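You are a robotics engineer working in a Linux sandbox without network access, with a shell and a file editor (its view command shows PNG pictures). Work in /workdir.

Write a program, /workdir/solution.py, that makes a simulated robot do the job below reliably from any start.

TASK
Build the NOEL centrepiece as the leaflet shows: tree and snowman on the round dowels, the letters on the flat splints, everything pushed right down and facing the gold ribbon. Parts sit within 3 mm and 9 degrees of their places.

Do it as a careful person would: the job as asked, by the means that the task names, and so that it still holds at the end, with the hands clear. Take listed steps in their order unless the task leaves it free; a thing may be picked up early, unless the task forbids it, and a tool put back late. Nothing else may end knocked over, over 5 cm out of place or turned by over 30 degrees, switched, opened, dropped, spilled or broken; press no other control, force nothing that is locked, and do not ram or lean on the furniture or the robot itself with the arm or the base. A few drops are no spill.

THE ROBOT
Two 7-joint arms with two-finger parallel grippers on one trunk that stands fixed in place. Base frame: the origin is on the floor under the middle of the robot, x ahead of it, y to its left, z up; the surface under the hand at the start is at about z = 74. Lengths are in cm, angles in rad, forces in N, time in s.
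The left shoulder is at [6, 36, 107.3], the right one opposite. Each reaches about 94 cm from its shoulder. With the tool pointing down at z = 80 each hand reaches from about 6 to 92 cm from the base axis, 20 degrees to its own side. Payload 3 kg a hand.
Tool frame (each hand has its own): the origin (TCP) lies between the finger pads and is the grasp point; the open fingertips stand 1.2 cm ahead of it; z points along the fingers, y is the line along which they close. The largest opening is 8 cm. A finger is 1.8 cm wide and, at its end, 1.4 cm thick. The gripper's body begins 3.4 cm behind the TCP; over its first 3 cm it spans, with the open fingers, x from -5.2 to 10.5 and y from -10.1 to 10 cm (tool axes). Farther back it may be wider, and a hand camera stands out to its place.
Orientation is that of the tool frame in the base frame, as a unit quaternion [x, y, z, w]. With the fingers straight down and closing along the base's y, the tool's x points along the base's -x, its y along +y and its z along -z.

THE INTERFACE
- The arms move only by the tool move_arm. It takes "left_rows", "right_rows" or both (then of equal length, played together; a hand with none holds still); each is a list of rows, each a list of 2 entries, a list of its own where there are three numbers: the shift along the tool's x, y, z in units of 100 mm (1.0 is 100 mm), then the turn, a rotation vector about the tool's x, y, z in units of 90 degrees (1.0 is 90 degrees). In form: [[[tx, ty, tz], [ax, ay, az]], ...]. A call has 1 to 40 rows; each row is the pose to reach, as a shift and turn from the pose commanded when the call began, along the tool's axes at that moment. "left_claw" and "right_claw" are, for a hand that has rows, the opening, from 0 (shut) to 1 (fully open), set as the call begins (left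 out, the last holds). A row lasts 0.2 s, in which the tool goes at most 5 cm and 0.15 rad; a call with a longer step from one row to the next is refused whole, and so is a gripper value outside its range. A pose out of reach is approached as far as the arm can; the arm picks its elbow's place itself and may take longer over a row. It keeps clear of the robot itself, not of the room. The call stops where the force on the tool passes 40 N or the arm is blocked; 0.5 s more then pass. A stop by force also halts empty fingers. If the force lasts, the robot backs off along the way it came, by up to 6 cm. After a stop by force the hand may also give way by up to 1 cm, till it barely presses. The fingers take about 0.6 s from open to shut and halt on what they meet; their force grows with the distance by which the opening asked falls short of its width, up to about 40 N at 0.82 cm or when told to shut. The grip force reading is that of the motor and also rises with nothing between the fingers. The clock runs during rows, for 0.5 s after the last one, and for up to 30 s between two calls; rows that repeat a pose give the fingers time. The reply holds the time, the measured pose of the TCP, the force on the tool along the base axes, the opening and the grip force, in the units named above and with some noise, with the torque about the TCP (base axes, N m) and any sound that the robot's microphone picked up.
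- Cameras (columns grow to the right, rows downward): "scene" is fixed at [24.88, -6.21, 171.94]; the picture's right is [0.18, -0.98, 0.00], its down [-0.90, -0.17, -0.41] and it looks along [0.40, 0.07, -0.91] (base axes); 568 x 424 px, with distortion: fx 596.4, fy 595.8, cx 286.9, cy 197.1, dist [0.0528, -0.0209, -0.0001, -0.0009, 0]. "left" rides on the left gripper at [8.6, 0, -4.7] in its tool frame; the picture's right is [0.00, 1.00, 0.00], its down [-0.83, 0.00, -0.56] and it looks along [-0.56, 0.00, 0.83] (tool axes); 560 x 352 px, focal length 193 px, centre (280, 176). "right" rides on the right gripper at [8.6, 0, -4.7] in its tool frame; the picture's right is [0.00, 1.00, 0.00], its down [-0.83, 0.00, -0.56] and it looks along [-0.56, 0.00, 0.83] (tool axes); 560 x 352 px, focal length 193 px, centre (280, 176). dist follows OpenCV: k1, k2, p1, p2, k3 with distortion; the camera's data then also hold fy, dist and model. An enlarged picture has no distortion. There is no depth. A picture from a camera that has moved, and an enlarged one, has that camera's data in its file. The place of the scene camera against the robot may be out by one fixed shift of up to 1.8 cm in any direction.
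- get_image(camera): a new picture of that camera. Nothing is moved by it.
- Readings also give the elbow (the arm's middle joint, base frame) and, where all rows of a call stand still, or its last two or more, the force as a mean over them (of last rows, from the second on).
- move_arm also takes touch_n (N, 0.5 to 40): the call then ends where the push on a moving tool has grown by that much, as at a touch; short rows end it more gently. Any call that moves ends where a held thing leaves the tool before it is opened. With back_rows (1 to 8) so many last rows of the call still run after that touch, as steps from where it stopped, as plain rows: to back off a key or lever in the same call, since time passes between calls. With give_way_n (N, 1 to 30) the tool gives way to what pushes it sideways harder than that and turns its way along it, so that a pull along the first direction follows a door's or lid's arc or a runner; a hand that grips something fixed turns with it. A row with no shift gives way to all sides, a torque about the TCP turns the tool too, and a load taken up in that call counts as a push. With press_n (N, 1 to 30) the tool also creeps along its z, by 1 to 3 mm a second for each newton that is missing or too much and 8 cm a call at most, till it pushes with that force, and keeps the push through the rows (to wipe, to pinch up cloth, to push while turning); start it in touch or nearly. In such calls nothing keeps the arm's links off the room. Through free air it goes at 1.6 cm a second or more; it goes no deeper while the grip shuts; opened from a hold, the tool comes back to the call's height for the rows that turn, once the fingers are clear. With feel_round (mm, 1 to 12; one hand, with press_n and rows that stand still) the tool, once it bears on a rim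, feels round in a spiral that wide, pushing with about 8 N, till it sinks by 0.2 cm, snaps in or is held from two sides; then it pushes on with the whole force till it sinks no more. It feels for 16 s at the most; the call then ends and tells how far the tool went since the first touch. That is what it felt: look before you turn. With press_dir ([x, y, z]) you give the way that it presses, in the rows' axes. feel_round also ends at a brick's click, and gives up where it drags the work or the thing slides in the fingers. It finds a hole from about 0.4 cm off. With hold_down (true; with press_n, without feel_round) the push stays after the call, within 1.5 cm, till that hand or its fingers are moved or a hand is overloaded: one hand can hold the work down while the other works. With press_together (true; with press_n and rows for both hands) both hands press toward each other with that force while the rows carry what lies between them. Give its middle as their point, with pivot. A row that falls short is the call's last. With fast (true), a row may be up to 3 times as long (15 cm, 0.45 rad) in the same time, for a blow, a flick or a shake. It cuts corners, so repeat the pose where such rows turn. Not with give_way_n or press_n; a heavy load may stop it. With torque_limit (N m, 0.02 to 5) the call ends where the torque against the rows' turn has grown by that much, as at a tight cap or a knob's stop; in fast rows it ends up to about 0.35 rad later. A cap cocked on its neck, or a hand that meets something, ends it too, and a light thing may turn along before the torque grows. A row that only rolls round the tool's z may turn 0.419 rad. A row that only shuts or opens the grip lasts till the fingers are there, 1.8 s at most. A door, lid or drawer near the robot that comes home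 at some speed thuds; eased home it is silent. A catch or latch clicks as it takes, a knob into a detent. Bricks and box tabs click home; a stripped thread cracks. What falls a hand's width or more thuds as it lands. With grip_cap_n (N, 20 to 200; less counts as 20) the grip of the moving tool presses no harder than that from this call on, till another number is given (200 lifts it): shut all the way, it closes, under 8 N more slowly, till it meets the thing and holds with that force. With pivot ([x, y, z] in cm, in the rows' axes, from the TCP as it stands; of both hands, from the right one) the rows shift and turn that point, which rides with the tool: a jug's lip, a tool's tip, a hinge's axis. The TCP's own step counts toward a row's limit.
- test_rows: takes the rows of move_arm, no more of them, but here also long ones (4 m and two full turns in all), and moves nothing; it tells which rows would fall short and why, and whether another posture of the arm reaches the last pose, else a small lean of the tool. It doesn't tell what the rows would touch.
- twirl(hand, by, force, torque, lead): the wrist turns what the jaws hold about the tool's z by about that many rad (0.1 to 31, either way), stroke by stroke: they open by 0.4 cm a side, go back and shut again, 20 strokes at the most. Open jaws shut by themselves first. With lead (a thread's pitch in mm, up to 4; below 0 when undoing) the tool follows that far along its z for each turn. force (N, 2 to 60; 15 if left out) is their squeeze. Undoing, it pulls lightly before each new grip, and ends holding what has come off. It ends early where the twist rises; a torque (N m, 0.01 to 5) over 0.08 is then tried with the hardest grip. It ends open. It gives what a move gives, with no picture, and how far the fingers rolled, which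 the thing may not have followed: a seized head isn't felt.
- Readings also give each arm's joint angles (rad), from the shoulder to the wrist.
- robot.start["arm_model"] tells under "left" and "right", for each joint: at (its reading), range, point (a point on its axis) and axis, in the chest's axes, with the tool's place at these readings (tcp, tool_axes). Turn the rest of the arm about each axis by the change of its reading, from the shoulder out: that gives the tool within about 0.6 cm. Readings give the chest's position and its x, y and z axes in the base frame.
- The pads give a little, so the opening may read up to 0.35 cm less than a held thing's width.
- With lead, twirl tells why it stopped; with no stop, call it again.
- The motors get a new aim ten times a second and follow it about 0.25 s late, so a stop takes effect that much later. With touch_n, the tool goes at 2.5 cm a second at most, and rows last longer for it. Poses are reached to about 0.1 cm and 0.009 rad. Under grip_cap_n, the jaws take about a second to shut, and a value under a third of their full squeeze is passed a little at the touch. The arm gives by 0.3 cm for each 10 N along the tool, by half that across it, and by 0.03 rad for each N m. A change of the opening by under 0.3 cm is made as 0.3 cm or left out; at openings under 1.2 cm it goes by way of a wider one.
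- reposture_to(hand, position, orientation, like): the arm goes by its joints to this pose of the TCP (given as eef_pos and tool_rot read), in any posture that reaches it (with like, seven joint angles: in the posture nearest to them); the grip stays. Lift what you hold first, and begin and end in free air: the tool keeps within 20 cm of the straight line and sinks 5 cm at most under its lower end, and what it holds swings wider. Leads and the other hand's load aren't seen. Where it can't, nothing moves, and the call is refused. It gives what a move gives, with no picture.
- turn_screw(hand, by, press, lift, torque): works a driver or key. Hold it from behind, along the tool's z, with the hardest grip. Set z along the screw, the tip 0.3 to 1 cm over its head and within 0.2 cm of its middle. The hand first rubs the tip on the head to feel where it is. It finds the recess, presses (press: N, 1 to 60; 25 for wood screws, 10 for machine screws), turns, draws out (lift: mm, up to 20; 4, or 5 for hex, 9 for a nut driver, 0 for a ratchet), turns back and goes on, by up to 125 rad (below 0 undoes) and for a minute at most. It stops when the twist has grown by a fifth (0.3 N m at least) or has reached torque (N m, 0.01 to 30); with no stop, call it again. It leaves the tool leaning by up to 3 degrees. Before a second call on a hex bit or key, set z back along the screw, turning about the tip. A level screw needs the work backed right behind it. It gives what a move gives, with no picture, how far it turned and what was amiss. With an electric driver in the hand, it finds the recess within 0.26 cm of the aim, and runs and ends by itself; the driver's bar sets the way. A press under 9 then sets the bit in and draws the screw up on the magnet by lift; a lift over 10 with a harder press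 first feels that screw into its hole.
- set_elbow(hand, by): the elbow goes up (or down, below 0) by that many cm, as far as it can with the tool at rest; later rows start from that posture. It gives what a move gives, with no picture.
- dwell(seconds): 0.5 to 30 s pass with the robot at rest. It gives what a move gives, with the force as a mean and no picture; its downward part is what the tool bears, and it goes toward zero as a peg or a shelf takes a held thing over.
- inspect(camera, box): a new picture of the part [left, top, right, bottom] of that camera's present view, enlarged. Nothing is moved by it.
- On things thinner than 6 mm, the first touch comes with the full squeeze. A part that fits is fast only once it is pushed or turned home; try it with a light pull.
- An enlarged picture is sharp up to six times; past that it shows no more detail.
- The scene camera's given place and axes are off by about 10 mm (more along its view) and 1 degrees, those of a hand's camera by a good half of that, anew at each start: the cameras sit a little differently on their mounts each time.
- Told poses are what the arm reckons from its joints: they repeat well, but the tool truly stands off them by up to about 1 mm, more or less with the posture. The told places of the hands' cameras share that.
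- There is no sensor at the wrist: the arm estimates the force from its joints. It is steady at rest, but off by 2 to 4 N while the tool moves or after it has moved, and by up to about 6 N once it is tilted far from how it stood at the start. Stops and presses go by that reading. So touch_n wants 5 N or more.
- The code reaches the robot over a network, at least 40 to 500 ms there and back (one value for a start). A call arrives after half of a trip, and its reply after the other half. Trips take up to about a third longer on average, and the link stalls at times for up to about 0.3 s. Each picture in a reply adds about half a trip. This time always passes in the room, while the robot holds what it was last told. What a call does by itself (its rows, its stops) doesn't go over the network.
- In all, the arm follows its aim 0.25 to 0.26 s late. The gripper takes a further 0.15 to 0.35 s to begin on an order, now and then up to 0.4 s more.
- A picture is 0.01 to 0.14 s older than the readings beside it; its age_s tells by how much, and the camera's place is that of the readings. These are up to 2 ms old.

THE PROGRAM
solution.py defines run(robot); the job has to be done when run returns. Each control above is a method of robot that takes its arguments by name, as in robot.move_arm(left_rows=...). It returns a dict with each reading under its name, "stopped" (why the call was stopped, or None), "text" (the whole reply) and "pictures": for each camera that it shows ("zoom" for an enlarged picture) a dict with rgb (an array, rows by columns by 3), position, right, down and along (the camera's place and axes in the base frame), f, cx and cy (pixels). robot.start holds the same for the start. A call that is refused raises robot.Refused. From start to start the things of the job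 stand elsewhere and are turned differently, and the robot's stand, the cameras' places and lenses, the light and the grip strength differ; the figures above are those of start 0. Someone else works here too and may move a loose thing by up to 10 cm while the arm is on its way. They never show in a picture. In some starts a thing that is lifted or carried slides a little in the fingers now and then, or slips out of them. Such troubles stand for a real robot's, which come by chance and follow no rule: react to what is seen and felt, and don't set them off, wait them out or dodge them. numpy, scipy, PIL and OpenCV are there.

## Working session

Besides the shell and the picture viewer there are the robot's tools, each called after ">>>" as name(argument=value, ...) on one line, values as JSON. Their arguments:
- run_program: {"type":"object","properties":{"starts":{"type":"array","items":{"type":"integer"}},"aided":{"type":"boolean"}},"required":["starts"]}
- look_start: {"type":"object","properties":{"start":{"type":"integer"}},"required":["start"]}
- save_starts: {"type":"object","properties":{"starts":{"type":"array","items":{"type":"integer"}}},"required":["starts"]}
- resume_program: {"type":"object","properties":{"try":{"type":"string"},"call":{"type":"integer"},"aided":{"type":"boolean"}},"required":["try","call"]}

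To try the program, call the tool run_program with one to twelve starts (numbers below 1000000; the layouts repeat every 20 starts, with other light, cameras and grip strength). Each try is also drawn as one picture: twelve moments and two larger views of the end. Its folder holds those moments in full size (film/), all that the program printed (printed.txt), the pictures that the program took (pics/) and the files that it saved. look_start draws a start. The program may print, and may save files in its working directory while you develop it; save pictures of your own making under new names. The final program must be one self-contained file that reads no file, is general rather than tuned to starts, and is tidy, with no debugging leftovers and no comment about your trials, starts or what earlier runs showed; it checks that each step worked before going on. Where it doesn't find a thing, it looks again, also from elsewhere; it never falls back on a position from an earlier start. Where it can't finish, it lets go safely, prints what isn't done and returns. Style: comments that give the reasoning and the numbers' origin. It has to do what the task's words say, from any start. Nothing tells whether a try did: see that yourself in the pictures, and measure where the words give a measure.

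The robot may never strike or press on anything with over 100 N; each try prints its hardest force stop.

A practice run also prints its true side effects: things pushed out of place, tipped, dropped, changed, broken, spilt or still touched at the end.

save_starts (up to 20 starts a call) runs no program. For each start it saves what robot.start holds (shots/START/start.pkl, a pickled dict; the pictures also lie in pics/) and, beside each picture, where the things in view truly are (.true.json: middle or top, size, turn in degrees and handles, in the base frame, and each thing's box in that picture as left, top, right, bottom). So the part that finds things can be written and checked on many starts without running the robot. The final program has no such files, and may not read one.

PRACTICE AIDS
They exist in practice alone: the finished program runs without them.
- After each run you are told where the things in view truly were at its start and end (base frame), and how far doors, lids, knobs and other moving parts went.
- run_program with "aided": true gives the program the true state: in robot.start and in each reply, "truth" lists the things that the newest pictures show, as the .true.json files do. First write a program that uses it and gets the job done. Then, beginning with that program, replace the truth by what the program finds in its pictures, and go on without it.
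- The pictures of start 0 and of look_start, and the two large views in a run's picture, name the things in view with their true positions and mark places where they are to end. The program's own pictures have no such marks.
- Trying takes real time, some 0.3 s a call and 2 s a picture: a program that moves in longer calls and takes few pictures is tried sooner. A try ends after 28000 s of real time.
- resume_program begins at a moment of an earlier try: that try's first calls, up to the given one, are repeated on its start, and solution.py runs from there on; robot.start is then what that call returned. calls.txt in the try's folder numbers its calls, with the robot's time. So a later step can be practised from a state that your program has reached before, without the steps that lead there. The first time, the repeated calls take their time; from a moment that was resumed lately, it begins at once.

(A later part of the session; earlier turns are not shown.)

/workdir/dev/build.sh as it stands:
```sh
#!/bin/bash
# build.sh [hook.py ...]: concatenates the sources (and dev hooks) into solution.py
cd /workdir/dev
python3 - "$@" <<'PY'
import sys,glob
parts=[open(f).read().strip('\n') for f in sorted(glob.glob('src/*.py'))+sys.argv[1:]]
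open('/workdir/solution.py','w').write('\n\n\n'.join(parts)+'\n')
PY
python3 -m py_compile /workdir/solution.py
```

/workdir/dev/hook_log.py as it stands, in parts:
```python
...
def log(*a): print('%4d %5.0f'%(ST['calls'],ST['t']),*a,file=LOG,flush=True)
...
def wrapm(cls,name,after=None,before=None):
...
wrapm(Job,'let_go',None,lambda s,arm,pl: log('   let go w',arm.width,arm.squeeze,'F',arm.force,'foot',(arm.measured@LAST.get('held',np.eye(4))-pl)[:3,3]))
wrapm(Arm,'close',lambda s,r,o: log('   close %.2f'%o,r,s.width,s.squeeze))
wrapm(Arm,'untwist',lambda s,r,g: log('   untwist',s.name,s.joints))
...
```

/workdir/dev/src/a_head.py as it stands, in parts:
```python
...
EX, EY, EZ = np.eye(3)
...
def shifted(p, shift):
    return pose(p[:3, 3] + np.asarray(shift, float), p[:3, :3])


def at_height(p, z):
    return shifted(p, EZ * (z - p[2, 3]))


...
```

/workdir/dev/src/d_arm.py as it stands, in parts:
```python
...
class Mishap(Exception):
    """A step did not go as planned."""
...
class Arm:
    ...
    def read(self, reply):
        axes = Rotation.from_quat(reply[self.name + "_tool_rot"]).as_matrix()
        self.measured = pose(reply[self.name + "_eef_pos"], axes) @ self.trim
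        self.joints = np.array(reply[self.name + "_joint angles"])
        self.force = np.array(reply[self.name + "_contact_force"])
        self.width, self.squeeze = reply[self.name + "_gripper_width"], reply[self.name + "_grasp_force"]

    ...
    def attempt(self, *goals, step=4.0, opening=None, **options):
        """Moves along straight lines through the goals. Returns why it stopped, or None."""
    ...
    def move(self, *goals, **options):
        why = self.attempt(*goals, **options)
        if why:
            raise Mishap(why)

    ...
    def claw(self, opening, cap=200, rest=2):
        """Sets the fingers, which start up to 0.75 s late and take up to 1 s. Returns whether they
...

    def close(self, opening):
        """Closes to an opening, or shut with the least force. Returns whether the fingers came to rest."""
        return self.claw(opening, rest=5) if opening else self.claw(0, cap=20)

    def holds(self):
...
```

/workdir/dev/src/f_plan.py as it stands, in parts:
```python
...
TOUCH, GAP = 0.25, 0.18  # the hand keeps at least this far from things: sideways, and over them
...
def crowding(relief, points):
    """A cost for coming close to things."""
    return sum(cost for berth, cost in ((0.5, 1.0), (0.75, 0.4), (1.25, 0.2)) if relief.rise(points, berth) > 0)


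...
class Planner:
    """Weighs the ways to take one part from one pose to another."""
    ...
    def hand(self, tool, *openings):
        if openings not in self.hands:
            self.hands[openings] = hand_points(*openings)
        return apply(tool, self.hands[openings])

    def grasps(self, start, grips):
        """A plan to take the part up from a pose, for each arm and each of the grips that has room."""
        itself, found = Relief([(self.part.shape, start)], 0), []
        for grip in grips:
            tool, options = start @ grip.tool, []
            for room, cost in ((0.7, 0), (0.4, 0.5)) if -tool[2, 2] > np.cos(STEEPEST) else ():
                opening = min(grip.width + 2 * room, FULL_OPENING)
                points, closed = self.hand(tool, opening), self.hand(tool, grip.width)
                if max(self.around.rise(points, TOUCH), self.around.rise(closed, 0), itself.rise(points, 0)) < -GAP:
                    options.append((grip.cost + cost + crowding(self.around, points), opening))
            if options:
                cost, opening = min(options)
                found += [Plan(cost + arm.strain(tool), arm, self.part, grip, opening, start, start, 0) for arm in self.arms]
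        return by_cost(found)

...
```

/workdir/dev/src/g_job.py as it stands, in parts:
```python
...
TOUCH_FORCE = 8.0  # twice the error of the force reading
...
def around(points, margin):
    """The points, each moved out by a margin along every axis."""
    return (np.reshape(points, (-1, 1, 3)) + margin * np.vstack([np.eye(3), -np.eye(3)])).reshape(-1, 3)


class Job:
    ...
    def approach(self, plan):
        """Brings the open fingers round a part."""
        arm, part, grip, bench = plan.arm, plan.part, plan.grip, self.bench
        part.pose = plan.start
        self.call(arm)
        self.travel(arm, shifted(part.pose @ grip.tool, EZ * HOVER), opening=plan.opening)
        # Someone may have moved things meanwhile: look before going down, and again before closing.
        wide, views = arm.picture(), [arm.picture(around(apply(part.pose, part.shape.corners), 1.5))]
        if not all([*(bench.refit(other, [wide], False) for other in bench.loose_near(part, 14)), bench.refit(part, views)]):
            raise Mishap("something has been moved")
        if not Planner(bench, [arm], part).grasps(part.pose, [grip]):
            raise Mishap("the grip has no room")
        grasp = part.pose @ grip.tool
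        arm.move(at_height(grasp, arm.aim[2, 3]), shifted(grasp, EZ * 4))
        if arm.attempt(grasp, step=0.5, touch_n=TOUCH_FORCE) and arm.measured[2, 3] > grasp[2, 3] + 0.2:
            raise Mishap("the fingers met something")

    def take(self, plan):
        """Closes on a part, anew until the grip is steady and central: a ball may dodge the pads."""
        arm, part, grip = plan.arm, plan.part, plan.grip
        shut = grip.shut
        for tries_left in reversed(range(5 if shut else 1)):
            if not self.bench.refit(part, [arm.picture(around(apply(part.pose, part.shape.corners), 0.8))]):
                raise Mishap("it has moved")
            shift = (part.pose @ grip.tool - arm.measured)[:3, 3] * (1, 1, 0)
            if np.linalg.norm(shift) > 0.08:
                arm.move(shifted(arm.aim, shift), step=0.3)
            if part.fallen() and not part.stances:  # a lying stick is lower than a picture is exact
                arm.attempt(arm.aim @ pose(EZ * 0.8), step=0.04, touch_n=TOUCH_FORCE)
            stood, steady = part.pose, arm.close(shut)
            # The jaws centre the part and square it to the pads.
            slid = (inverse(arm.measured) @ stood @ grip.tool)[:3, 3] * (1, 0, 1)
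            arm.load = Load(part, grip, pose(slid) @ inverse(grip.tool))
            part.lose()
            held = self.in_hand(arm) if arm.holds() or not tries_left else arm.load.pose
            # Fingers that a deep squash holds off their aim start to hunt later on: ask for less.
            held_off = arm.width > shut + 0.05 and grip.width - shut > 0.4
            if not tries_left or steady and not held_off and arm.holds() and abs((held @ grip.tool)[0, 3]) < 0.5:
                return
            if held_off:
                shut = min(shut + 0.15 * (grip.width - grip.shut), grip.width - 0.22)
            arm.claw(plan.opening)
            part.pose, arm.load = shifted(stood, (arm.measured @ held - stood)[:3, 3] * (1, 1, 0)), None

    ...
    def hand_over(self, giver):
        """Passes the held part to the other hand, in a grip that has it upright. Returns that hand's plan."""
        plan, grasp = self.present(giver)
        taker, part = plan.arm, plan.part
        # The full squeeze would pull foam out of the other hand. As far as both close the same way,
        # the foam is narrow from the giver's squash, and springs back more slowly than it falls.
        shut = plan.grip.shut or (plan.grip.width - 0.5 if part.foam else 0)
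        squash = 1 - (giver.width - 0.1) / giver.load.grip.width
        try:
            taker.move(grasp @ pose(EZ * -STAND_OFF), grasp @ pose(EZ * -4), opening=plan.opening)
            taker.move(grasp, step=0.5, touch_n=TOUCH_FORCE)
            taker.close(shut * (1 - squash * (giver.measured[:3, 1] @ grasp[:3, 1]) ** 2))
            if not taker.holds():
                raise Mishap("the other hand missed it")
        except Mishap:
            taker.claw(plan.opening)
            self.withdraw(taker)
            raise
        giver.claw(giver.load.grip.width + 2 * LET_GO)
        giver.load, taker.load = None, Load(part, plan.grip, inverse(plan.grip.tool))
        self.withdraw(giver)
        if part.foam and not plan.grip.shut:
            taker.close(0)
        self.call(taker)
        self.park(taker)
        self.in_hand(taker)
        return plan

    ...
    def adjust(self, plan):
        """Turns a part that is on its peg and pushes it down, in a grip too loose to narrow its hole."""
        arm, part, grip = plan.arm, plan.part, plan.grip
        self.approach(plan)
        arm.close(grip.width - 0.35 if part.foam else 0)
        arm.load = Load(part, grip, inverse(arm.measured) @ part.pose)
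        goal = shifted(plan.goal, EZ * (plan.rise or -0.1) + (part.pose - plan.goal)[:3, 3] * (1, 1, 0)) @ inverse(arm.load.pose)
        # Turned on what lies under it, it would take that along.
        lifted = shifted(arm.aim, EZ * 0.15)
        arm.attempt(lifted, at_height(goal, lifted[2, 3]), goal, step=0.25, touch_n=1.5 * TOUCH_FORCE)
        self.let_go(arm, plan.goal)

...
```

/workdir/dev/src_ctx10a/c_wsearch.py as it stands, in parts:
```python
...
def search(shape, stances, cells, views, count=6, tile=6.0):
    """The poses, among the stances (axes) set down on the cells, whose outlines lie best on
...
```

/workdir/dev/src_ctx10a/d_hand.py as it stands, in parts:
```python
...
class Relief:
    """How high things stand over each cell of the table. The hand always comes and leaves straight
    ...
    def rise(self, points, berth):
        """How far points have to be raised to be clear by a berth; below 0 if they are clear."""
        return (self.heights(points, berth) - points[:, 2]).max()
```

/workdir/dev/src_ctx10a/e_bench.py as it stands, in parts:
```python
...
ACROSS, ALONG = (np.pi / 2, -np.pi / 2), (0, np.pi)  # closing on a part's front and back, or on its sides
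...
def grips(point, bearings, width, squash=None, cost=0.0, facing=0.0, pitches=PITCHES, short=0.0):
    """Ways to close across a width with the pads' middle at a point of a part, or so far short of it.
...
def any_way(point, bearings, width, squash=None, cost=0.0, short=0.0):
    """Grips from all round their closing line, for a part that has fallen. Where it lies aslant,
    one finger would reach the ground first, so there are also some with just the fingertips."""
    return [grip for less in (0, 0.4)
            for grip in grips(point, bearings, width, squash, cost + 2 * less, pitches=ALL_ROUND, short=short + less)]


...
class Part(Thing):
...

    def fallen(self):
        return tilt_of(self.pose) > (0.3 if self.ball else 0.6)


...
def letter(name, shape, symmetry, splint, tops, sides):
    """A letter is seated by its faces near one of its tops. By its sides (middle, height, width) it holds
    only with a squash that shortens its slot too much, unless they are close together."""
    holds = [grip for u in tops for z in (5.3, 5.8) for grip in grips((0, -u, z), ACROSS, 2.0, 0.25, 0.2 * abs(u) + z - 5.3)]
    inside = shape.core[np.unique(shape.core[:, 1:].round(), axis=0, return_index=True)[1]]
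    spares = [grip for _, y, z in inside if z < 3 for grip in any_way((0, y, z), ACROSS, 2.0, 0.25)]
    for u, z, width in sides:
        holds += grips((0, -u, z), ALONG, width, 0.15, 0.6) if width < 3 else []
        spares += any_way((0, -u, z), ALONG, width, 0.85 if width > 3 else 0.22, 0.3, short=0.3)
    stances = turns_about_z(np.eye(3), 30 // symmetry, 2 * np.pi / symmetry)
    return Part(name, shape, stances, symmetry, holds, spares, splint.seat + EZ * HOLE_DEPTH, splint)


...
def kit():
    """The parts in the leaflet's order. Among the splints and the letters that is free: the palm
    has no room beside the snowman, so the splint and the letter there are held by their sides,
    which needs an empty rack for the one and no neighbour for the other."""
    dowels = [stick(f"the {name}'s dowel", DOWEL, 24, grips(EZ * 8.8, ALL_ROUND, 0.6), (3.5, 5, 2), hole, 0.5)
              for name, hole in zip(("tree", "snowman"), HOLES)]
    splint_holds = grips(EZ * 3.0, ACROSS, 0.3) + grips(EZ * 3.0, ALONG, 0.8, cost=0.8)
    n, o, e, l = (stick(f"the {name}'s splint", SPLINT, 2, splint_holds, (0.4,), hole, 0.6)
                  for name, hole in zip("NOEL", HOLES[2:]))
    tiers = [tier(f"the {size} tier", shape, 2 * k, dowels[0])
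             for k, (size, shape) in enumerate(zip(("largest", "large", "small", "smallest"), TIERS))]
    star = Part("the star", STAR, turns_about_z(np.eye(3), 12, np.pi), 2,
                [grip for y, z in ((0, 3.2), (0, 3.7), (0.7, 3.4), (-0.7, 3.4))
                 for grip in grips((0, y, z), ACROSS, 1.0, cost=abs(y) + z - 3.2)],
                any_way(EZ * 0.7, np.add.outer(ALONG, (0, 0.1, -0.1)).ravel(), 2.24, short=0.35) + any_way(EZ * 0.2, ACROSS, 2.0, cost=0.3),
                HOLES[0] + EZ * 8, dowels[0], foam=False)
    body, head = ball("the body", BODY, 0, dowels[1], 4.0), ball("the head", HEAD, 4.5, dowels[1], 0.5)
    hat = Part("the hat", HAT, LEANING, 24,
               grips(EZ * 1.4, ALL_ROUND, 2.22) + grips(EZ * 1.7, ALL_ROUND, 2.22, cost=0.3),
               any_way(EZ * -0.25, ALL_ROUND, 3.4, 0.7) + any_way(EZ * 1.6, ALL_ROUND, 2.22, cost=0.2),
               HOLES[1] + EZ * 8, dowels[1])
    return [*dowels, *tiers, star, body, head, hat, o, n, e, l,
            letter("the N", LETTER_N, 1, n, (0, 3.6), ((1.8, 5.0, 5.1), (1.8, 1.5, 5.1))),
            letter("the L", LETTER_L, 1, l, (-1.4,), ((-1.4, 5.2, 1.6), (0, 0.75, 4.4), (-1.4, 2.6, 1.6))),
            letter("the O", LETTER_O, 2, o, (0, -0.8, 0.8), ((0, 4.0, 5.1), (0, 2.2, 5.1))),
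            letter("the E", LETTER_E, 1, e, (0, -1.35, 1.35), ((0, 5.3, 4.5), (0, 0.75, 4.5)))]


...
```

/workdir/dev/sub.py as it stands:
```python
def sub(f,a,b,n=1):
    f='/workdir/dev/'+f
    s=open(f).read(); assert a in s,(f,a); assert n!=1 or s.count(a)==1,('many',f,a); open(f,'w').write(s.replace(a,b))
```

View /workdir/runs/046_start46/film.png

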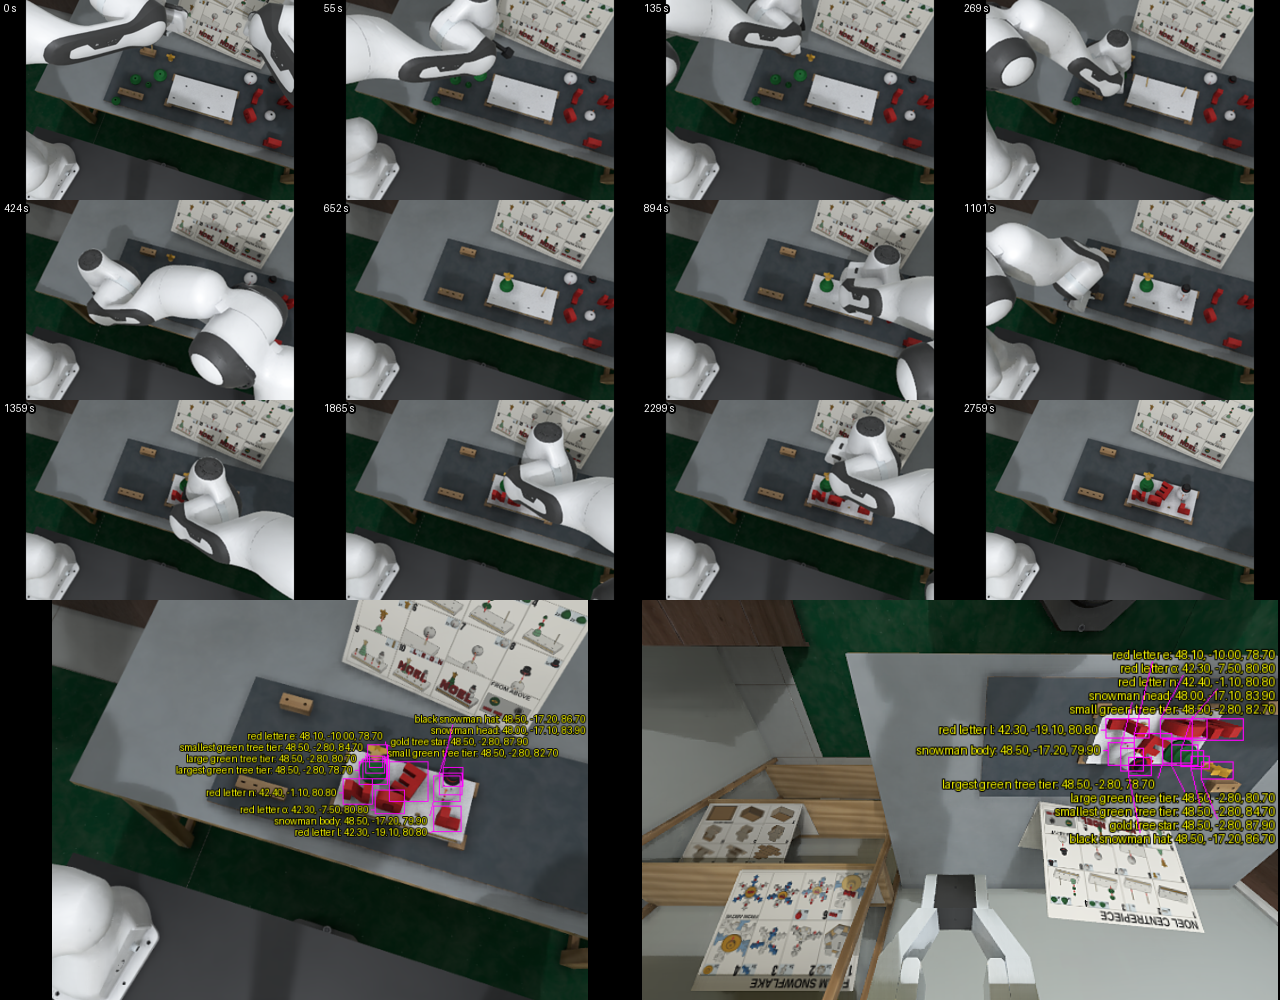

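```bash
cd /workdir/dev; cat > e.py <<'E'
from sub import sub
J='src/g_job.py'; B='src/e_bench.py'; P='src/f_plan.py'; A='src/d_arm.py'
sub(B,'''    """A letter is seated by its faces near one of its tops. By its sides (middle, height, width) it holds
    only with a squash that shortens its slot too much, unless they are close together."""
    holds = [grip for u in tops for z in (5.3, 5.8) for grip in grips((0, -u, z), ACROSS, 2.0, 0.25, 0.2 * abs(u) + z - 5.3)]
''','''    """A letter is seated by its faces at one of its tops. Its slot is only a fifth wider than the splint,
    so the squash has to be slight. Under whole pads the foam then yields at 2 N and creeps out; with its
    top edge on the pads it keeps its shape, and is held with 5 N. By its sides (middle, height, width)
    it holds only with a squash that shortens its slot too much, unless they are close together."""
    holds = [grip for u in tops for z in (5.6, 5.9) for grip in grips((0, -u, z), ACROSS, 2.0, 0.15, 0.2 * abs(u) + z - 5.6)]
''')
sub(B,"any_way((0, y, z), ACROSS, 2.0, 0.25)]","any_way((0, y, z), ACROSS, 2.0, 0.6)]")
sub(B,"0.85 if width > 3 else 0.22, 0.3","0.85 if width > 3 else 0.45, 0.3")
sub(B,"((-1.4, 5.2, 1.6), ","((-1.4, 5.6, 1.6), ")
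sub(B,'''    def fallen(self):''','''    def forgo(self, grip):
        """Drops a grip that has failed; there are many like it."""
        self.grips, self.spares = ([other for other in group if other is not grip] for group in (self.grips, self.spares))

    def fallen(self):''')
sub(A,'''    def close(self, opening):
        """Closes to an opening, or shut with the least force. Returns whether the fingers came to rest."""
        return self.claw(opening, rest=5) if opening else self.claw(0, cap=20)
''','''    def close(self, opening, width):
        """Closes on a width to an opening, or shut with the least force. Returns whether the fingers came to rest.
        Closing, they may stop 1.5 mm past their aim; opening, they don't. So a slight squash is reached from below."""
        if 0 < width - opening < 0.2:
            self.claw(opening - 0.35)
        return self.claw(opening, rest=5) if opening else self.claw(0, cap=20)
''')
sub(J,"arm.close(shut)","arm.close(shut, grip.width)")
sub(J,"taker.close(shut * (1 - squash * (giver.measured[:3, 1] @ grasp[:3, 1]) ** 2))","taker.close(shut * (1 - squash * (giver.measured[:3, 1] @ grasp[:3, 1]) ** 2), plan.grip.width)")
sub(J,"taker.close(0)","taker.close(0, plan.grip.width)")
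sub(J,"arm.close(grip.width - 0.35 if part.foam else 0)","arm.close(grip.width - 0.35 if part.foam else 0, grip.width)")
sub(J,'''            # Fingers that a deep squash holds off their aim start to hunt later on: ask for less.
            held_off = arm.width > shut + 0.05 and grip.width - shut > 0.4
''','''            # Foam yields at 2 to 3 N. Where it holds the fingers off their aim with more, they hunt later on: ask for less.
            held_off = arm.width > shut + 0.05 and arm.squeeze > 3.4 and grip.width - shut > 0.4
''')
sub(J,'''        if not Planner(bench, [arm], part).grasps(part.pose, [grip]):
            raise Mishap("the grip has no room")
        grasp = part.pose @ grip.tool
        arm.move(at_height(grasp, arm.aim[2, 3]), shifted(grasp, EZ * 4))
        if arm.attempt(grasp, step=0.5, touch_n=TOUCH_FORCE) and arm.measured[2, 3] > grasp[2, 3] + 0.2:
            raise Mishap("the fingers met something")
''','''        grasp = part.pose @ grip.tool
        # From so near, things are known twice as well as when the grip was chosen.
        if Planner(bench, [arm], part).has_room(grasp, grip, plan.opening, Relief([(part.shape, part.pose)], 0), 0.5):
            arm.move(at_height(grasp, arm.aim[2, 3]), shifted(grasp, EZ * 4))
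            if not arm.attempt(grasp, step=0.5, touch_n=TOUCH_FORCE) or arm.measured[2, 3] < grasp[2, 3] + 0.2:
                return
        part.forgo(grip)
        raise Mishap("the fingers have no room")
''')
sub(P,'''    def grasps(self, start, grips):''','''    def has_room(self, tool, grip, opening, itself, margin=1.0):
        """Whether the hand can get round the part and close, with a share of its usual margins."""
        points, closed = self.hand(tool, opening), self.hand(tool, grip.width)
        return max(self.around.rise(points, margin * TOUCH), self.around.rise(closed, 0), itself.rise(points, 0)) < -margin * GAP

    def grasps(self, start, grips):''')
sub(P,'''                points, closed = self.hand(tool, opening), self.hand(tool, grip.width)
                if max(self.around.rise(points, TOUCH), self.around.rise(closed, 0), itself.rise(points, 0)) < -GAP:
                    options.append((grip.cost + cost + crowding(self.around, points), opening))
''','''                if self.has_room(tool, grip, opening, itself):
                    options.append((grip.cost + cost + crowding(self.around, self.hand(tool, opening)), opening))
''')
sub('hook_log.py',"wrapm(Arm,'close',lambda s,r,o:","wrapm(Arm,'close',lambda s,r,o,w:")
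E
python3 e.py; ./lg.sh 046_start47 195 240 | head; ./lg.sh 046_start44 1050 1075; for s in 41 47; do grep -B3 -A3 "passed its limit" ../runs/046_start$s/log.txt | cut -c1-250; done;  grep -B3 -A3 "passed its limit" ../runs/047_start4[24]/log.txt | cut -c1-250
```

```text
204 examine the snowman's dowel (array([0.07, -0.06, -0.04]), 'yaw -27.8 tilt 0.2') [18] sc 0.97 seen 45
204 == BUILD 2 the largest tier
205 PICK the largest tier left cost 1.11 w 5.6 open 7.0 at [0. 0. 1.2] from [45.8 14. 75.8] yaw -76 to [43.4 2.2 77.6] yaw -90 lean [0. -0.] rise 4.28
211 STOP row 8 (left hand): the force on the tool changed by as much as was asked [] [45.89, 14.02, 77.86] [0.4, -0.4, 0.4]
211 MISHAP pick the fingers met something
211 MISHAP pick the fingers met something
211 MISHAP step the fingers met something
1050 find: missing [] found [('the N', [43.7, -7.3, 80.2], 90)] cpu 8
1064 study the N (array([43.7, -7.3, 80.3]), 'up', array([-0.46, -0.89, 0. ]), 'yaw -28') [144] sc 0.96 d [0.01 -0.02 0.02] r [0. -0. 0.] n5
1067 untwist right [-0.12 -0.64 -0.28 2.26 -0.17 1.49 -0.34]
1068 PICK the N right cost 3.97 w 2.0 open 3.4 at [0. 0.7 1.8] from [43.7 -7.3 80.3] yaw 62 to [62.8 -6.1 79.2] yaw 17 lean [9. -29.] rise 0.45
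1072 MISHAP pick the grip has no room
1072 MISHAP pick the grip has no room
1072 MISHAP step the grip has no room
 783   853 PICK the hat left cost 1.11 w 2.2 open 3.6 at [0.  0.  1.4] from [ 30.5 -24.   75.9] yaw -89 to [43.4 -2.2 85.6] yaw -90 lean [ 0. -0.] rise 0.00 q [-0.12 -0.64 -0.29  2.26 -0.17  1.5  -0.34]
 787   859    refit the hat True [107] sc 0.87 seen 19 d [-0.06 -0.03 -0.07] r [-0.6 -0.2 -1. ] n1
 790   863    refit the hat True [108] sc 0.90 seen 27 d [-0.03 -0.05 -0.14] r [ 0.3  0.1 -0.8] n1
 792   866    STOP row 2 (left hand): the force on the tool passed its limit at 40 N (the readings are from after the stop) [] [30.45, -24.19, 76.96] [-1.2, -1.2, 1.8]
 794   868    close 0.00 True 1.3 21.9
 795   868    hand w 1.3 N 21.9 rel [-0.07  0.03  0.59] [-0.3 -0.2  0.2] [109] sc 0.93 seen 20 n 1 z 76.89 F [-1.5 -1.3  1.7]
 798   871    hand w 1.3 N 21.8 rel [-0.08  0.04  0.6 ] [-0.1 -0.5  0.1] [110] sc 0.93 seen 20 n 1 z 79.90 F [-0.6  1.7  1.2]
 460   507 PICK the smallest tier left cost 0.81 w 2.6 open 4.0 at [0.  0.  1.2] from [37.6 16.3 75.8] yaw -62 to [43.4  2.2 83.6] yaw -90 lean [ 0. -0.] rise 0.00 q [ 0.08  0.2   0.74  2.34 -0.23  0.66  0.99]
 464   511    refit the smallest tier True [58] sc 1.00 seen 14 d [0.04 0.03 0.  ] r [-0.3 -0.1  0.1] n1
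 467   516    refit the smallest tier True [59] sc 0.95 seen 14 d [-0.01  0.01 -0.04] r [ 0.1  0.2 -0.3] n1
 468   518    STOP row 4 (left hand): the force on the tool passed its limit at 40 N (the readings are from after the stop) [] [37.61, 16.32, 76.48] [0.9, 0.0, 0.0]
 470   520    close 0.00 True 1.54 16.7
 471   520    hand w 1.54 N 16.7 rel [-0.39  0.01  0.03] [-0.4  2.   0. ] [60] sc 0.79 seen 11 n 1 z 76.48 F [0.9 0.  0.2]
 474   523    hand w 1.54 N 16.8 rel [-0.47  0.01  0.07] [-0.9  2.5  0.2] [61] sc 0.85 seen 11 n 1 z 79.45 F [1.4 0.4 0.2]
../runs/047_start42/log.txt- 375   506    hand w 1.87 N 1.1 rel [0.15 0.03 2.03] [0.3 0.2 0.2] [61] sc 0.98 seen 26 n 1 z 81.83 F [-0.4 -0.2  0.5]
../runs/047_start42/log.txt- 376   507    let go w 1.91 2.1 F [-0.5 -0.2  0.1] foot [ 0.   -0.01  0.01]
../runs/047_start42/log.txt- 385   516    refit the N True [62] sc 0.98 seen 21 d [-0.01 -0.05 -0.  ] r [-0.  -0.   0.3] n1
../runs/047_start42/log.txt: 388   521    STOP row 1 (right hand): the force on the tool passed its limit at 40 N (the readings are from after the stop) [] [52.89, -42.4, 80.53] [-0.3, -1.2, 2.4]
../runs/047_start42/log.txt- 393   526    close 1.40 True 1.52 3.6
../runs/047_start42/log.txt- 399   534    close 1.75 True 1.74 2.2
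../runs/047_start42/log.txt- 400   534    hand w 1.74 N 2.2 rel [0.05 0.03 0.08] [0.2 0.1 0.2] [63] sc 0.98 seen 25 n 1 z 80.56 F [-0.3 -0.9  0.2]
--
../runs/047_start44/log.txt- 382   594    hand w 1.88 N 5.8 rel [-0.01  0.01  0.53] [0.  0.6 0.2] [54] sc 0.99 seen 16 n 1 z 82.55 F [ 3.1  1.2 -0.1]
../runs/047_start44/log.txt- 383   597    let go w 1.88 6.5 F [ 1.6 -1.3  0.3] foot [-0.08  0.06  0.05]
../runs/047_start44/log.txt- 392   607    refit the O True [55] sc 0.99 seen 22 d [-0.12  0.11  0.  ] r [-0.   0.   0.3] n1
../runs/047_start44/log.txt: 395   614    STOP row 1 (right hand): the force on the tool passed its limit at 40 N (the readings are from after the stop) [] [41.98, -30.75, 80.58] [1.4, -0.7, 1.5]
../runs/047_start44/log.txt- 401   622    close 1.50 True 1.71 9.4
../runs/047_start44/log.txt- 407   630    close 1.85 True 1.99 5.2
../runs/047_start44/log.txt- 408   630    hand w 1.99 N 5.2 rel [0.04 0.01 0.12] [0.1 0.5 0.2] [56] sc 1.00 seen 16 n 1 z 80.66 F [ 1.9 -0.3 -0.1]
```

```bash
cd /workdir/dev; ./build.sh hook_log.py; cat > check.py <<'E'
# check.py: reads pasted 'at the end' lines? no: prints the log summary of runs
import sys,glob,re
for run in sys.argv[1:]:
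  for d in sorted(glob.glob(f'/workdir/runs/{run}*')):
    L=open(d+'/log.txt').read().split('\n')
    print(d.split('/')[-1], 'picks',sum(' PICK ' in l for l in L),'sinkF',sum(bool(re.search(r'sink \S+ False',l)) for l in L),'adjust',sum('ADJUST' in l for l in L),
          'mishaps',[l.split('step ')[1][:40] for l in L if 'MISHAP step' in l], [l.split('END')[1][:26] for l in L if ' END ' in l])
E
python3 check.py 046
```

```text
046_start41 picks 19 sinkF 1 adjust 0 mishaps [] [' cpu 121 real 1289 MB 398 ']
046_start42 picks 21 sinkF 2 adjust 2 mishaps ['the grip has no room'] [' cpu 125 real 1373 MB 303 ']
046_start43 picks 21 sinkF 1 adjust 1 mishaps ['it is not in the hand'] [' cpu 126 real 1489 MB 303 ']
046_start44 picks 28 sinkF 0 adjust 0 mishaps ['the grip has no room', 'it is not in the hand', 'the grip has no room', 'the grip has no room', 'the grip has no room', 'the grip has no room', 'the grip has no room', 'the grip has no room', 'the grip has no room', 'the grip has no room', 'the grip has no room', 'the grip has no room', 'the grip has no room', 'the grip has no room'] [' cpu 137 real 1258 MB 409 ']
046_start45 picks 23 sinkF 0 adjust 0 mishaps ['it has moved', 'it is not in the hand', 'it is not in the hand'] [' cpu 294 real 1816 MB 305 ']
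046_start46 picks 19 sinkF 0 adjust 0 mishaps ['it is not in the hand'] [' cpu 448 real 2284 MB 303 ']
046_start47 picks 22 sinkF 2 adjust 1 mishaps ['the fingers met something', 'stopped in row 2 (right hand): the held '] [' cpu 132 real 1422 MB 305 ']
046_start48 picks 20 sinkF 0 adjust 3 mishaps ['it is not in the hand'] [' cpu 238 real 1480 MB 303 ']
```

>>> run_program(starts=[49,50,51,52,53,54,55,56])

```text
start 49: the program ran to its end; ended at 2073 s after 1552 calls; force stops 0; side effects: none; picture: runs/048_start49/film.png
truly, at the start (base frame, cm): round bamboo dowel middle [59.1, 18.9, 80.4], turned -90.0 degrees; round bamboo dowel middle [59.3, 15.1, 80.4], turned -90.0 degrees; flat bamboo splint middle [39.3, 21.8, 76.5], turned -90.0 degrees; flat bamboo splint middle [39.3, 19.2, 76.5], turned -90.0 degrees; flat bamboo splint middle [39.3, 16.6, 76.5], turned -90.0 degrees; flat bamboo splint middle [39.3, 14.0, 76.5], turned -90.0 degrees; largest green tree tier middle [50.8, 9.0, 75.9], turned -90.0 degrees; large green tree tier middle [33.2, 23.6, 75.7], turned 72.0 degrees; small green tree tier middle [33.3, 2.4, 75.8], turned 25.0 degrees; smallest green tree tier middle [42.8, 8.8, 75.9], turned -90.0 degrees; gold tree star middle [59.2, 7.0, 77.1], turned -90.0 degrees; snowman body middle [60.1, -20.2, 77.1], turned 91.0 degrees; snowman head middle [63.7, -40.7, 76.6], turned 2.0 degrees; black snowman hat middle [43.3, -38.2, 75.9], turned 43.0 degrees; red letter n middle [51.1, -35.1, 78.0], turned -178.0 degrees; red letter o middle [37.4, -30.9, 78.0], turned 178.0 degrees
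truly, at the end (base frame, cm): flat bamboo splint middle [42.2, -13.4, 77.2], turned 90.0 degrees; flat bamboo splint middle [42.1, -19.0, 77.2], turned -90.0 degrees; largest green tree tier middle [48.3, -2.7, 78.7], turned -87.0 degrees; large green tree tier middle [48.3, -2.7, 80.7], turned 23.0 degrees; small green tree tier middle [48.3, -2.7, 82.7], turned -103.0 degrees; smallest green tree tier middle [48.3, -2.7, 84.7], turned -91.0 degrees; gold tree star middle [48.3, -2.7, 87.9], turned -91.0 degrees; snowman body middle [48.3, -17.1, 79.9], turned -90.0 degrees; snowman head middle [47.8, -17.1, 83.9], turned -90.0 degrees; black snowman hat middle [48.3, -17.1, 86.7], turned 102.0 degrees; red letter n middle [42.1, -1.0, 80.8], turned -90.0 degrees; red letter o middle [42.1, -7.4, 80.8], turned 91.0 degrees; red letter e middle [42.2, -13.3, 80.8], turned -90.0 degrees; red letter l middle [42.1, -19.0, 80.8], turned -90.0 degrees
the E's splint: stopped in row 6 (left hand): the held thing left the tool; the commanded pose is now the measured one
the E's splint: it has slid too far in the fingers
The centrepiece is built.

start 50: the program ran to its end; ended at 1559 s after 1444 calls; force stops 0; side effects: none; picture: runs/048_start50/film.png
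truly, at the start (base frame, cm): round bamboo dowel middle [64.1, 33.9, 80.4], turned -90.0 degrees; round bamboo dowel middle [64.3, 30.1, 80.4], turned -90.0 degrees; largest green tree tier middle [55.8, 24.0, 75.9], turned -90.0 degrees; large green tree tier middle [40.2, 31.9, 75.9], turned 99.0 degrees; small green tree tier middle [41.0, 10.5, 75.9], turned -95.0 degrees; smallest green tree tier middle [48.7, 28.8, 75.9], turned -75.0 degrees; gold tree star middle [71.2, 27.4, 76.2], turned 59.0 degrees; snowman body middle [75.4, -25.0, 76.2], turned 8.0 degrees; snowman head middle [63.6, -19.5, 76.6], turned -90.0 degrees; black snowman hat middle [61.3, -27.9, 75.9], turned 154.0 degrees; red letter n middle [53.3, -24.5, 78.0], turned 94.0 degrees; red letter o middle [46.3, -15.4, 78.0], turned -90.0 degrees; red letter e middle [44.7, -22.7, 78.0], turned 147.0 degrees; red letter l middle [50.9, -16.9, 78.0], turned 17.0 degrees; white foam plinth middle [50.8, 5.0, 76.3], turned -90.0 degrees; centrepiece work board middle [53.8, 5.0, 75.6], turned -90.0 degrees
truly, at the end (base frame, cm): flat bamboo splint middle [47.2, -4.2, 77.2], turned 90.0 degrees; largest green tree tier middle [53.4, 12.1, 78.7], turned -111.0 degrees; large green tree tier middle [53.4, 12.1, 80.7], turned 14.0 degrees; small green tree tier middle [53.4, 12.1, 82.7], turned 179.0 degrees; smallest green tree tier middle [53.4, 12.1, 84.7], turned -113.0 degrees; gold tree star middle [53.4, 12.1, 87.9], turned -89.0 degrees; snowman body middle [53.4, -2.3, 79.9], turned -90.0 degrees; snowman head middle [52.8, -2.3, 83.9], turned -90.0 degrees; black snowman hat middle [53.4, -2.3, 86.7], turned 114.0 degrees; red letter n middle [47.1, 13.8, 80.8], turned -90.0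 degrees; red letter o middle [47.2, 7.4, 80.8], turned -90.0 degrees; red letter e middle [47.2, 1.5, 80.8], turned -90.0 degrees; red letter l middle [47.2, -4.2, 80.8], turned -90.0 degrees
the body: stopped in row 7 (right hand): the held thing left the tool; the commanded pose is now the measured one
the body: it is turned
the head: it is turned
The centrepiece is built.

start 51: the program ran to its end; ended at 1287 s after 1002 calls; force stops 0; side effects: none; picture: runs/048_start51/film.png
truly, at the start (base frame, cm): round bamboo dowel middle [59.1, 28.9, 80.4], turned -90.0 degrees; round bamboo dowel middle [59.3, 25.1, 80.4], turned -90.0 degrees; largest green tree tier middle [50.8, 19.0, 75.9], turned -90.0 degrees; large green tree tier middle [34.9, 16.2, 75.9], turned 63.0 degrees; small green tree tier middle [62.8, 33.5, 75.9], turned -44.0 degrees; smallest green tree tier middle [47.0, 24.6, 75.9], turned 89.0 degrees; gold tree star middle [59.2, 17.0, 77.1], turned -90.0 degrees; snowman body middle [57.9, -12.0, 77.1], turned 65.0 degrees; snowman head middle [59.4, -25.1, 76.6], turned -146.0 degrees; black snowman hat middle [60.7, -31.1, 75.9], turned -89.0 degrees; red letter n middle [49.8, -29.3, 78.0], turned -90.0 degrees; red letter o middle [45.2, -21.0, 78.0], turned -26.0 degrees; red letter e middle [45.7, -29.1, 78.0], turned -98.0 degrees; red letter l middle [52.6, -21.7, 78.0], turned 15.0 degrees; white foam plinth middle [45.8, 0.0, 76.3], turned -90.0 degrees; centrepiece leaflet middle [76.7, -7.1, 87.3], turned -95.0 degrees
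truly, at the end (base frame, cm): flat bamboo splint middle [39.3, 31.8, 76.5], turned -90.0 degrees; flat bamboo splint middle [42.3, -2.1, 78.1], turned 85.0 degrees; largest green tree tier middle [48.4, 7.2, 78.7], turned -100.0 degrees; large green tree tier middle [48.4, 7.2, 80.7], turned 58.0 degrees; small green tree tier middle [48.4, 7.2, 82.7], turned -32.0 degrees; smallest green tree tier middle [48.4, 7.2, 84.7], turned 58.0 degrees; gold tree star middle [48.4, 7.2, 87.9], turned -92.0 degrees; snowman body middle [48.4, -7.1, 79.9], turned -90.0 degrees; snowman head middle [47.9, -7.1, 83.9], turned -90.0 degrees; black snowman hat middle [48.5, -7.1, 86.7], turned -60.0 degrees; red letter n middle [49.8, -29.3, 78.0], turned -90.0 degrees; red letter o middle [45.2, -21.0, 78.0], turned -26.0 degrees; red letter e middle [45.7, -29.1, 78.0], turned -98.0 degrees; red letter l middle [52.6, -21.7, 78.0], turned 15.0 degrees
the E's splint: it is not pushed down and turned
the E's splint: there is no room for a grip
the E's splint: it is not pushed down and turned
the E's splint: there is no room for a grip
the E's splint: it is not pushed down and turned
the E's splint: there is no room for a grip
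the E's splint: it is turned
the E's splint: there is no room for a grip
the E's splint: it is not pushed down and turned
the E's splint: there is no room for a grip
the E's splint: it is turned
the E's splint: there is no room for a grip
the E's splint: it is not pushed down and turned
the E's splint: there is no room for a grip
the E's splint: it is turned
the E's splint: there is no room for a grip
the E's splint: it is not pushed down and turned
the E's splint: there is no room for a grip
the E's splint: it is not pushed down and turned
the E's splint: there is no room for a grip
the E's splint: it is not pushed down and turned and leaning
the E's splint: there is no room for a grip
the E's splint: it is not pushed down and turned and leaning
the E's splint: there is no room for a grip
the E's splint: it is turned and leaning
the E's splint: there is no room for a grip
Not done: the E's splint, the L's splint, the N, the L, the O, the E

start 52: the program ran to its end; ended at 1610 s after 1489 calls; force stops 0; side effects: none; picture: runs/048_start52/film.png
truly, at the start (base frame, cm): round bamboo dowel middle [64.1, 33.9, 80.4], turned -90.0 degrees; round bamboo dowel middle [64.1, 30.0, 80.4], turned -90.0 degrees; flat bamboo splint middle [44.3, 36.8, 76.5], turned -90.0 degrees; flat bamboo splint middle [44.3, 34.2, 76.5], turned -90.0 degrees; flat bamboo splint middle [44.3, 31.6, 76.5], turned -90.0 degrees; flat bamboo splint middle [44.3, 29.0, 76.5], turned -90.0 degrees; largest green tree tier middle [55.8, 24.0, 75.9], turned -90.0 degrees; large green tree tier middle [50.0, 30.6, 75.9], turned 171.0 degrees; small green tree tier middle [64.1, 41.1, 75.9], turned 153.0 degrees; smallest green tree tier middle [47.8, 23.8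, 75.9], turned -90.0 degrees; gold tree star middle [64.2, 22.0, 77.1], turned -90.0 degrees; snowman body middle [62.3, -8.5, 77.1], turned 4.0 degrees; snowman head middle [51.0, -30.8, 76.6], turned -79.0 degrees; black snowman hat middle [67.6, -27.3, 75.9], turned -20.0 degrees; red letter n middle [53.4, -22.8, 78.0], turned 71.0 degrees; red letter o middle [43.1, -15.9, 78.0], turned 149.0 degrees
truly, at the end (base frame, cm): largest green tree tier middle [53.5, 12.2, 78.7], turned -106.0 degrees; large green tree tier middle [53.5, 12.2, 80.7], turned 124.0 degrees; small green tree tier middle [53.5, 12.2, 82.7], turned 111.0 degrees; smallest green tree tier middle [53.5, 12.2, 84.7], turned -118.0 degrees; gold tree star middle [53.5, 12.2, 87.9], turned -90.0 degrees; snowman body middle [53.4, -2.2, 79.9], turned -85.0 degrees; snowman head middle [52.9, -2.2, 83.9], turned -91.0 degrees; black snowman hat middle [53.5, -2.2, 86.7], turned 9.0 degrees; red letter n middle [47.3, 13.8, 80.8], turned -90.0 degrees; red letter o middle [47.2, 7.5, 80.8], turned -90.0 degrees; red letter e middle [47.3, 1.5, 80.8], turned -90.0 degrees; red letter l middle [47.3, -4.1, 80.8], turned -90.0 degrees
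the large tier: it has moved
the N: it is not in the hand
the E: stopped in row 3 (right hand): the held thing left the tool; the commanded pose is now the measured one
The centrepiece is built.

start 53: the program ran to its end; ended at 1851 s after 1415 calls; force stops 0; side effects: none; picture: runs/048_start53/film.png
truly, at the start (base frame, cm): round bamboo dowel middle [64.1, 23.9, 80.4], turned -90.0 degrees; round bamboo dowel middle [64.1, 20.0, 80.4], turned -90.0 degrees; largest green tree tier middle [55.8, 14.0, 75.9], turned -90.0 degrees; large green tree tier middle [37.5, 17.1, 75.6], turned 152.0 degrees; small green tree tier middle [49.9, 20.6, 75.9], turned -111.0 degrees; smallest green tree tier middle [60.8, -11.0, 75.9], turned 170.0 degrees; gold tree star middle [64.2, 12.0, 77.1], turned -90.0 degrees; snowman body middle [61.6, -16.9, 77.1], turned -154.0 degrees; snowman head middle [60.1, -37.6, 76.6], turned -92.0 degrees; black snowman hat middle [66.7, -36.0, 75.9], turned -94.0 degrees; red letter n middle [48.3, -40.1, 78.0], turned -42.0 degrees; red letter o middle [44.5, -29.0, 78.0], turned 24.0 degrees; red letter e middle [42.0, -40.6, 78.0], turned 27.0 degrees; red letter l middle [57.0, -27.0, 78.0], turned 116.0 degrees; white foam plinth middle [50.8, -5.0, 76.3], turned -90.0 degrees; centrepiece work board middle [53.8, -5.0, 75.6], turned -90.0 degrees
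truly, at the end (base frame, cm): flat bamboo splint middle [47.2, -2.4, 77.2], turned -90.0 degrees; flat bamboo splint middle [47.1, 5.7, 77.2], turned -90.0 degrees; flat bamboo splint middle [47.2, -14.0, 77.2], turned -90.0 degrees; largest green tree tier middle [53.3, 2.3, 78.7], turned -96.0 degrees; large green tree tier middle [53.3, 2.3, 80.7], turned -119.0 degrees; small green tree tier middle [53.3, 2.3, 82.7], turned -159.0 degrees; smallest green tree tier middle [53.3, 2.3, 84.7], turned 133.0 degrees; gold tree star middle [53.3, 2.3, 87.9], turned -92.0 degrees; snowman body middle [53.3, -12.1, 79.9], turned -90.0 degrees; snowman head middle [52.7, -12.1, 83.9], turned -90.0 degrees; black snowman hat middle [53.3, -12.1, 86.7], turned -45.0 degrees; red letter n middle [47.2, 3.9, 80.8], turned -90.0 degrees; red letter o middle [47.1, -2.4, 80.8], turned 90.0 degrees; red letter e middle [47.1, -8.3, 80.8], turned -90.0 degrees; red letter l middle [47.1, -14.0, 80.8], turned -90.0 degrees
the body: it is turned
the head: it is turned
The centrepiece is built.

start 54: the program ran to its end; ended at 2058 s after 1457 calls; force stops 0; side effects: none; picture: runs/048_start54/film.png
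truly, at the start (base frame, cm): round bamboo dowel middle [59.1, 23.9, 80.4], turned -90.0 degrees; round bamboo dowel middle [59.3, 20.1, 80.4], turned -90.0 degrees; flat bamboo splint middle [39.3, 26.8, 76.5], turned -90.0 degrees; flat bamboo splint middle [39.3, 24.2, 76.5], turned -90.0 degrees; flat bamboo splint middle [39.3, 21.6, 76.5], turned -90.0 degrees; flat bamboo splint middle [39.3, 19.0, 76.5], turned -90.0 degrees; largest green tree tier middle [50.8, 14.0, 75.9], turned -90.0 degrees; large green tree tier middle [51.3, 29.8, 75.9], turned -5.0 degrees; small green tree tier middle [34.9, 33.9, 75.6], turned 168.0 degrees; smallest green tree tier middle [43.0, 17.1, 75.9], turned 124.0 degrees; gold tree star middle [59.2, 12.0, 77.1], turned -90.0 degrees; snowman body middle [56.9, -20.4, 77.1], turned 35.0 degrees; snowman head middle [55.5, -30.5, 76.6], turned 100.0 degrees; black snowman hat middle [57.0, -40.7, 75.9], turned 121.0 degrees; red letter n middle [56.6, -35.5, 78.0], turned -6.0 degrees; red letter o middle [40.9, -23.6, 78.0], turned -177.0 degrees
truly, at the end (base frame, cm): flat bamboo splint middle [42.3, -2.4, 77.2], turned -90.0 degrees; flat bamboo splint middle [42.3, 5.7, 77.2], turned -90.0 degrees; flat bamboo splint middle [42.3, -8.4, 77.2], turned 90.0 degrees; flat bamboo splint middle [42.3, -14.0, 77.2], turned -90.0 degrees; largest green tree tier middle [48.4, 2.2, 78.7], turned -108.0 degrees; large green tree tier middle [48.4, 2.3, 80.7], turned 34.0 degrees; small green tree tier middle [48.4, 2.3, 82.7], turned 34.0 degrees; smallest green tree tier middle [48.4, 2.3, 84.7], turned 88.0 degrees; gold tree star middle [48.4, 2.3, 87.9], turned -92.0 degrees; snowman body middle [48.5, -12.1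, 79.9], turned -90.0 degrees; snowman head middle [47.9, -12.1, 83.9], turned -90.0 degrees; black snowman hat middle [48.5, -12.1, 86.7], turned 110.0 degrees; red letter n middle [42.3, 3.9, 80.8], turned -90.0 degrees; red letter o middle [42.2, -2.4, 80.8], turned -90.0 degrees; red letter e middle [42.3, -8.4, 80.8], turned -90.0 degrees; red letter l middle [42.3, -14.0, 80.8], turned -90.0 degrees
the large tier: it has moved
the E's splint: it has slid too far in the fingers
The centrepiece is built.

start 55: the program ran to its end; ended at 1664 s after 1354 calls; force stops 0; side effects: none; picture: runs/048_start55/film.png
truly, at the start (base frame, cm): round bamboo dowel middle [59.1, 23.9, 80.4], turned -90.0 degrees; round bamboo dowel middle [59.3, 20.1, 80.4], turned -90.0 degrees; flat bamboo splint middle [39.3, 26.8, 76.5], turned -90.0 degrees; flat bamboo splint middle [39.3, 24.2, 76.5], turned -90.0 degrees; flat bamboo splint middle [39.3, 21.6, 76.5], turned -90.0 degrees; flat bamboo splint middle [39.3, 19.0, 76.5], turned -90.0 degrees; largest green tree tier middle [53.2, 18.2, 75.9], turned -155.0 degrees; large green tree tier middle [36.2, 32.6, 75.9], turned -103.0 degrees; small green tree tier middle [58.2, 31.9, 75.9], turned 52.0 degrees; smallest green tree tier middle [42.8, 18.8, 75.9], turned -93.0 degrees; gold tree star middle [59.2, 12.0, 77.1], turned -90.0 degrees; snowman body middle [57.1, -20.9, 77.1], turned 24.0 degrees; snowman head middle [51.7, -41.3, 76.6], turned 33.0 degrees; black snowman hat middle [64.6, -36.2, 75.7], turned 57.0 degrees; red letter n middle [49.8, -34.3, 78.0], turned -90.0 degrees; red letter o middle [44.0, -29.3, 78.0], turned -67.0 degrees
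truly, at the end (base frame, cm): flat bamboo splint middle [42.3, -8.4, 77.2], turned -90.0 degrees; flat bamboo splint middle [42.3, -14.0, 77.2], turned -89.0 degrees; largest green tree tier middle [48.4, 2.3, 78.7], turned 135.0 degrees; large green tree tier middle [48.3, 2.3, 80.7], turned -126.0 degrees; small green tree tier middle [48.4, 2.2, 82.7], turned 2.0 degrees; smallest green tree tier middle [48.4, 2.2, 84.7], turned -178.0 degrees; gold tree star middle [48.4, 2.2, 87.9], turned -88.0 degrees; snowman body middle [48.4, -12.1, 79.9], turned -90.0 degrees; snowman head middle [47.8, -12.2, 83.9], turned -87.0 degrees; black snowman hat middle [48.4, -12.1, 86.7], turned 115.0 degrees; red letter n middle [42.2, 3.9, 80.8], turned -90.0 degrees; red letter o middle [42.2, -2.4, 80.8], turned -90.0 degrees; red letter e middle [42.2, -8.4, 80.8], turned -90.0 degrees; red letter l middle [42.3, -14.1, 80.8], turned -89.0 degrees
The centrepiece is built.

start 56: the program ran to its end; ended at 2886 s after 2121 calls; force stops 1, the hardest at 40 N; side effects: none; picture: runs/048_start56/film.png
truly, at the start (base frame, cm): round bamboo dowel middle [64.1, 23.9, 80.4], turned -90.0 degrees; round bamboo dowel middle [64.1, 20.0, 80.4], turned -90.0 degrees; flat bamboo splint middle [44.3, 26.8, 76.5], turned -90.0 degrees; flat bamboo splint middle [44.3, 24.2, 76.5], turned -90.0 degrees; flat bamboo splint middle [44.3, 21.6, 76.5], turned -90.0 degrees; flat bamboo splint middle [44.3, 19.0, 76.5], turned -90.0 degrees; largest green tree tier middle [53.6, 17.9, 75.9], turned -1.0 degrees; large green tree tier middle [51.4, 28.0, 75.9], turned -5.0 degrees; small green tree tier middle [59.5, 32.2, 75.9], turned 141.0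 degrees; smallest green tree tier middle [47.8, 13.8, 75.9], turned -90.0 degrees; gold tree star middle [64.2, 12.0, 77.1], turned -90.0 degrees; snowman body middle [61.7, -15.3, 77.1], turned 67.0 degrees; snowman head middle [61.7, -38.4, 76.6], turned 112.0 degrees; black snowman hat middle [50.4, -39.8, 75.9], turned -27.0 degrees; red letter n middle [55.2, -35.2, 78.0], turned 95.0 degrees; red letter o middle [46.3, -25.3, 78.0], turned -90.0 degrees
truly, at the end (base frame, cm): flat bamboo splint middle [47.3, 5.7, 77.2], turned -90.0 degrees; flat bamboo splint middle [47.2, -14.0, 77.2], turned -89.0 degrees; largest green tree tier middle [53.4, 2.3, 78.7], turned 18.0 degrees; large green tree tier middle [53.4, 2.3, 80.7], turned -18.0 degrees; small green tree tier middle [53.4, 2.3, 82.7], turned 117.0 degrees; smallest green tree tier middle [53.4, 2.3, 84.7], turned -84.0 degrees; gold tree star middle [53.4, 2.3, 87.9], turned -84.0 degrees; snowman body middle [53.4, -12.1, 79.9], turned -82.0 degrees; snowman head middle [52.9, -12.1, 83.9], turned -88.0 degrees; black snowman hat middle [53.5, -12.1, 86.7], turned -133.0 degrees; red letter n middle [47.3, 3.9, 80.8], turned -90.0 degrees; red letter o middle [47.2, -2.4, 80.8], turned -90.0 degrees; red letter e middle [47.3, -8.3, 80.8], turned -90.0 degrees; red letter l middle [47.2, -14.1, 80.8], turned -90.0 degrees
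the head: it is turned
the N's splint: it is not on its seat
the N's splint: it is not where it seemed to be
the body: it is turned
the body: there is no room for a grip
the body: it is turned
the body: there is no room for a grip
the body: it is turned
the body: there is no room for a grip
the body: it is turned
the body: there is no room for a grip
the body: it is turned
the body: there is no room for a grip
the body: it is turned
the body: there is no room for a grip
the body: it is turned
the body: there is no room for a grip
the body: it is turned
the body: there is no room for a grip
the body: it is turned
the body: there is no room for a grip
the body: it is turned
the body: there is no room for a grip
the body: it is turned
the body: there is no room for a grip
the body: it is turned
the body: there is no room for a grip
Not done: the body, the head, the hat, the N, the L, the O, the E
```

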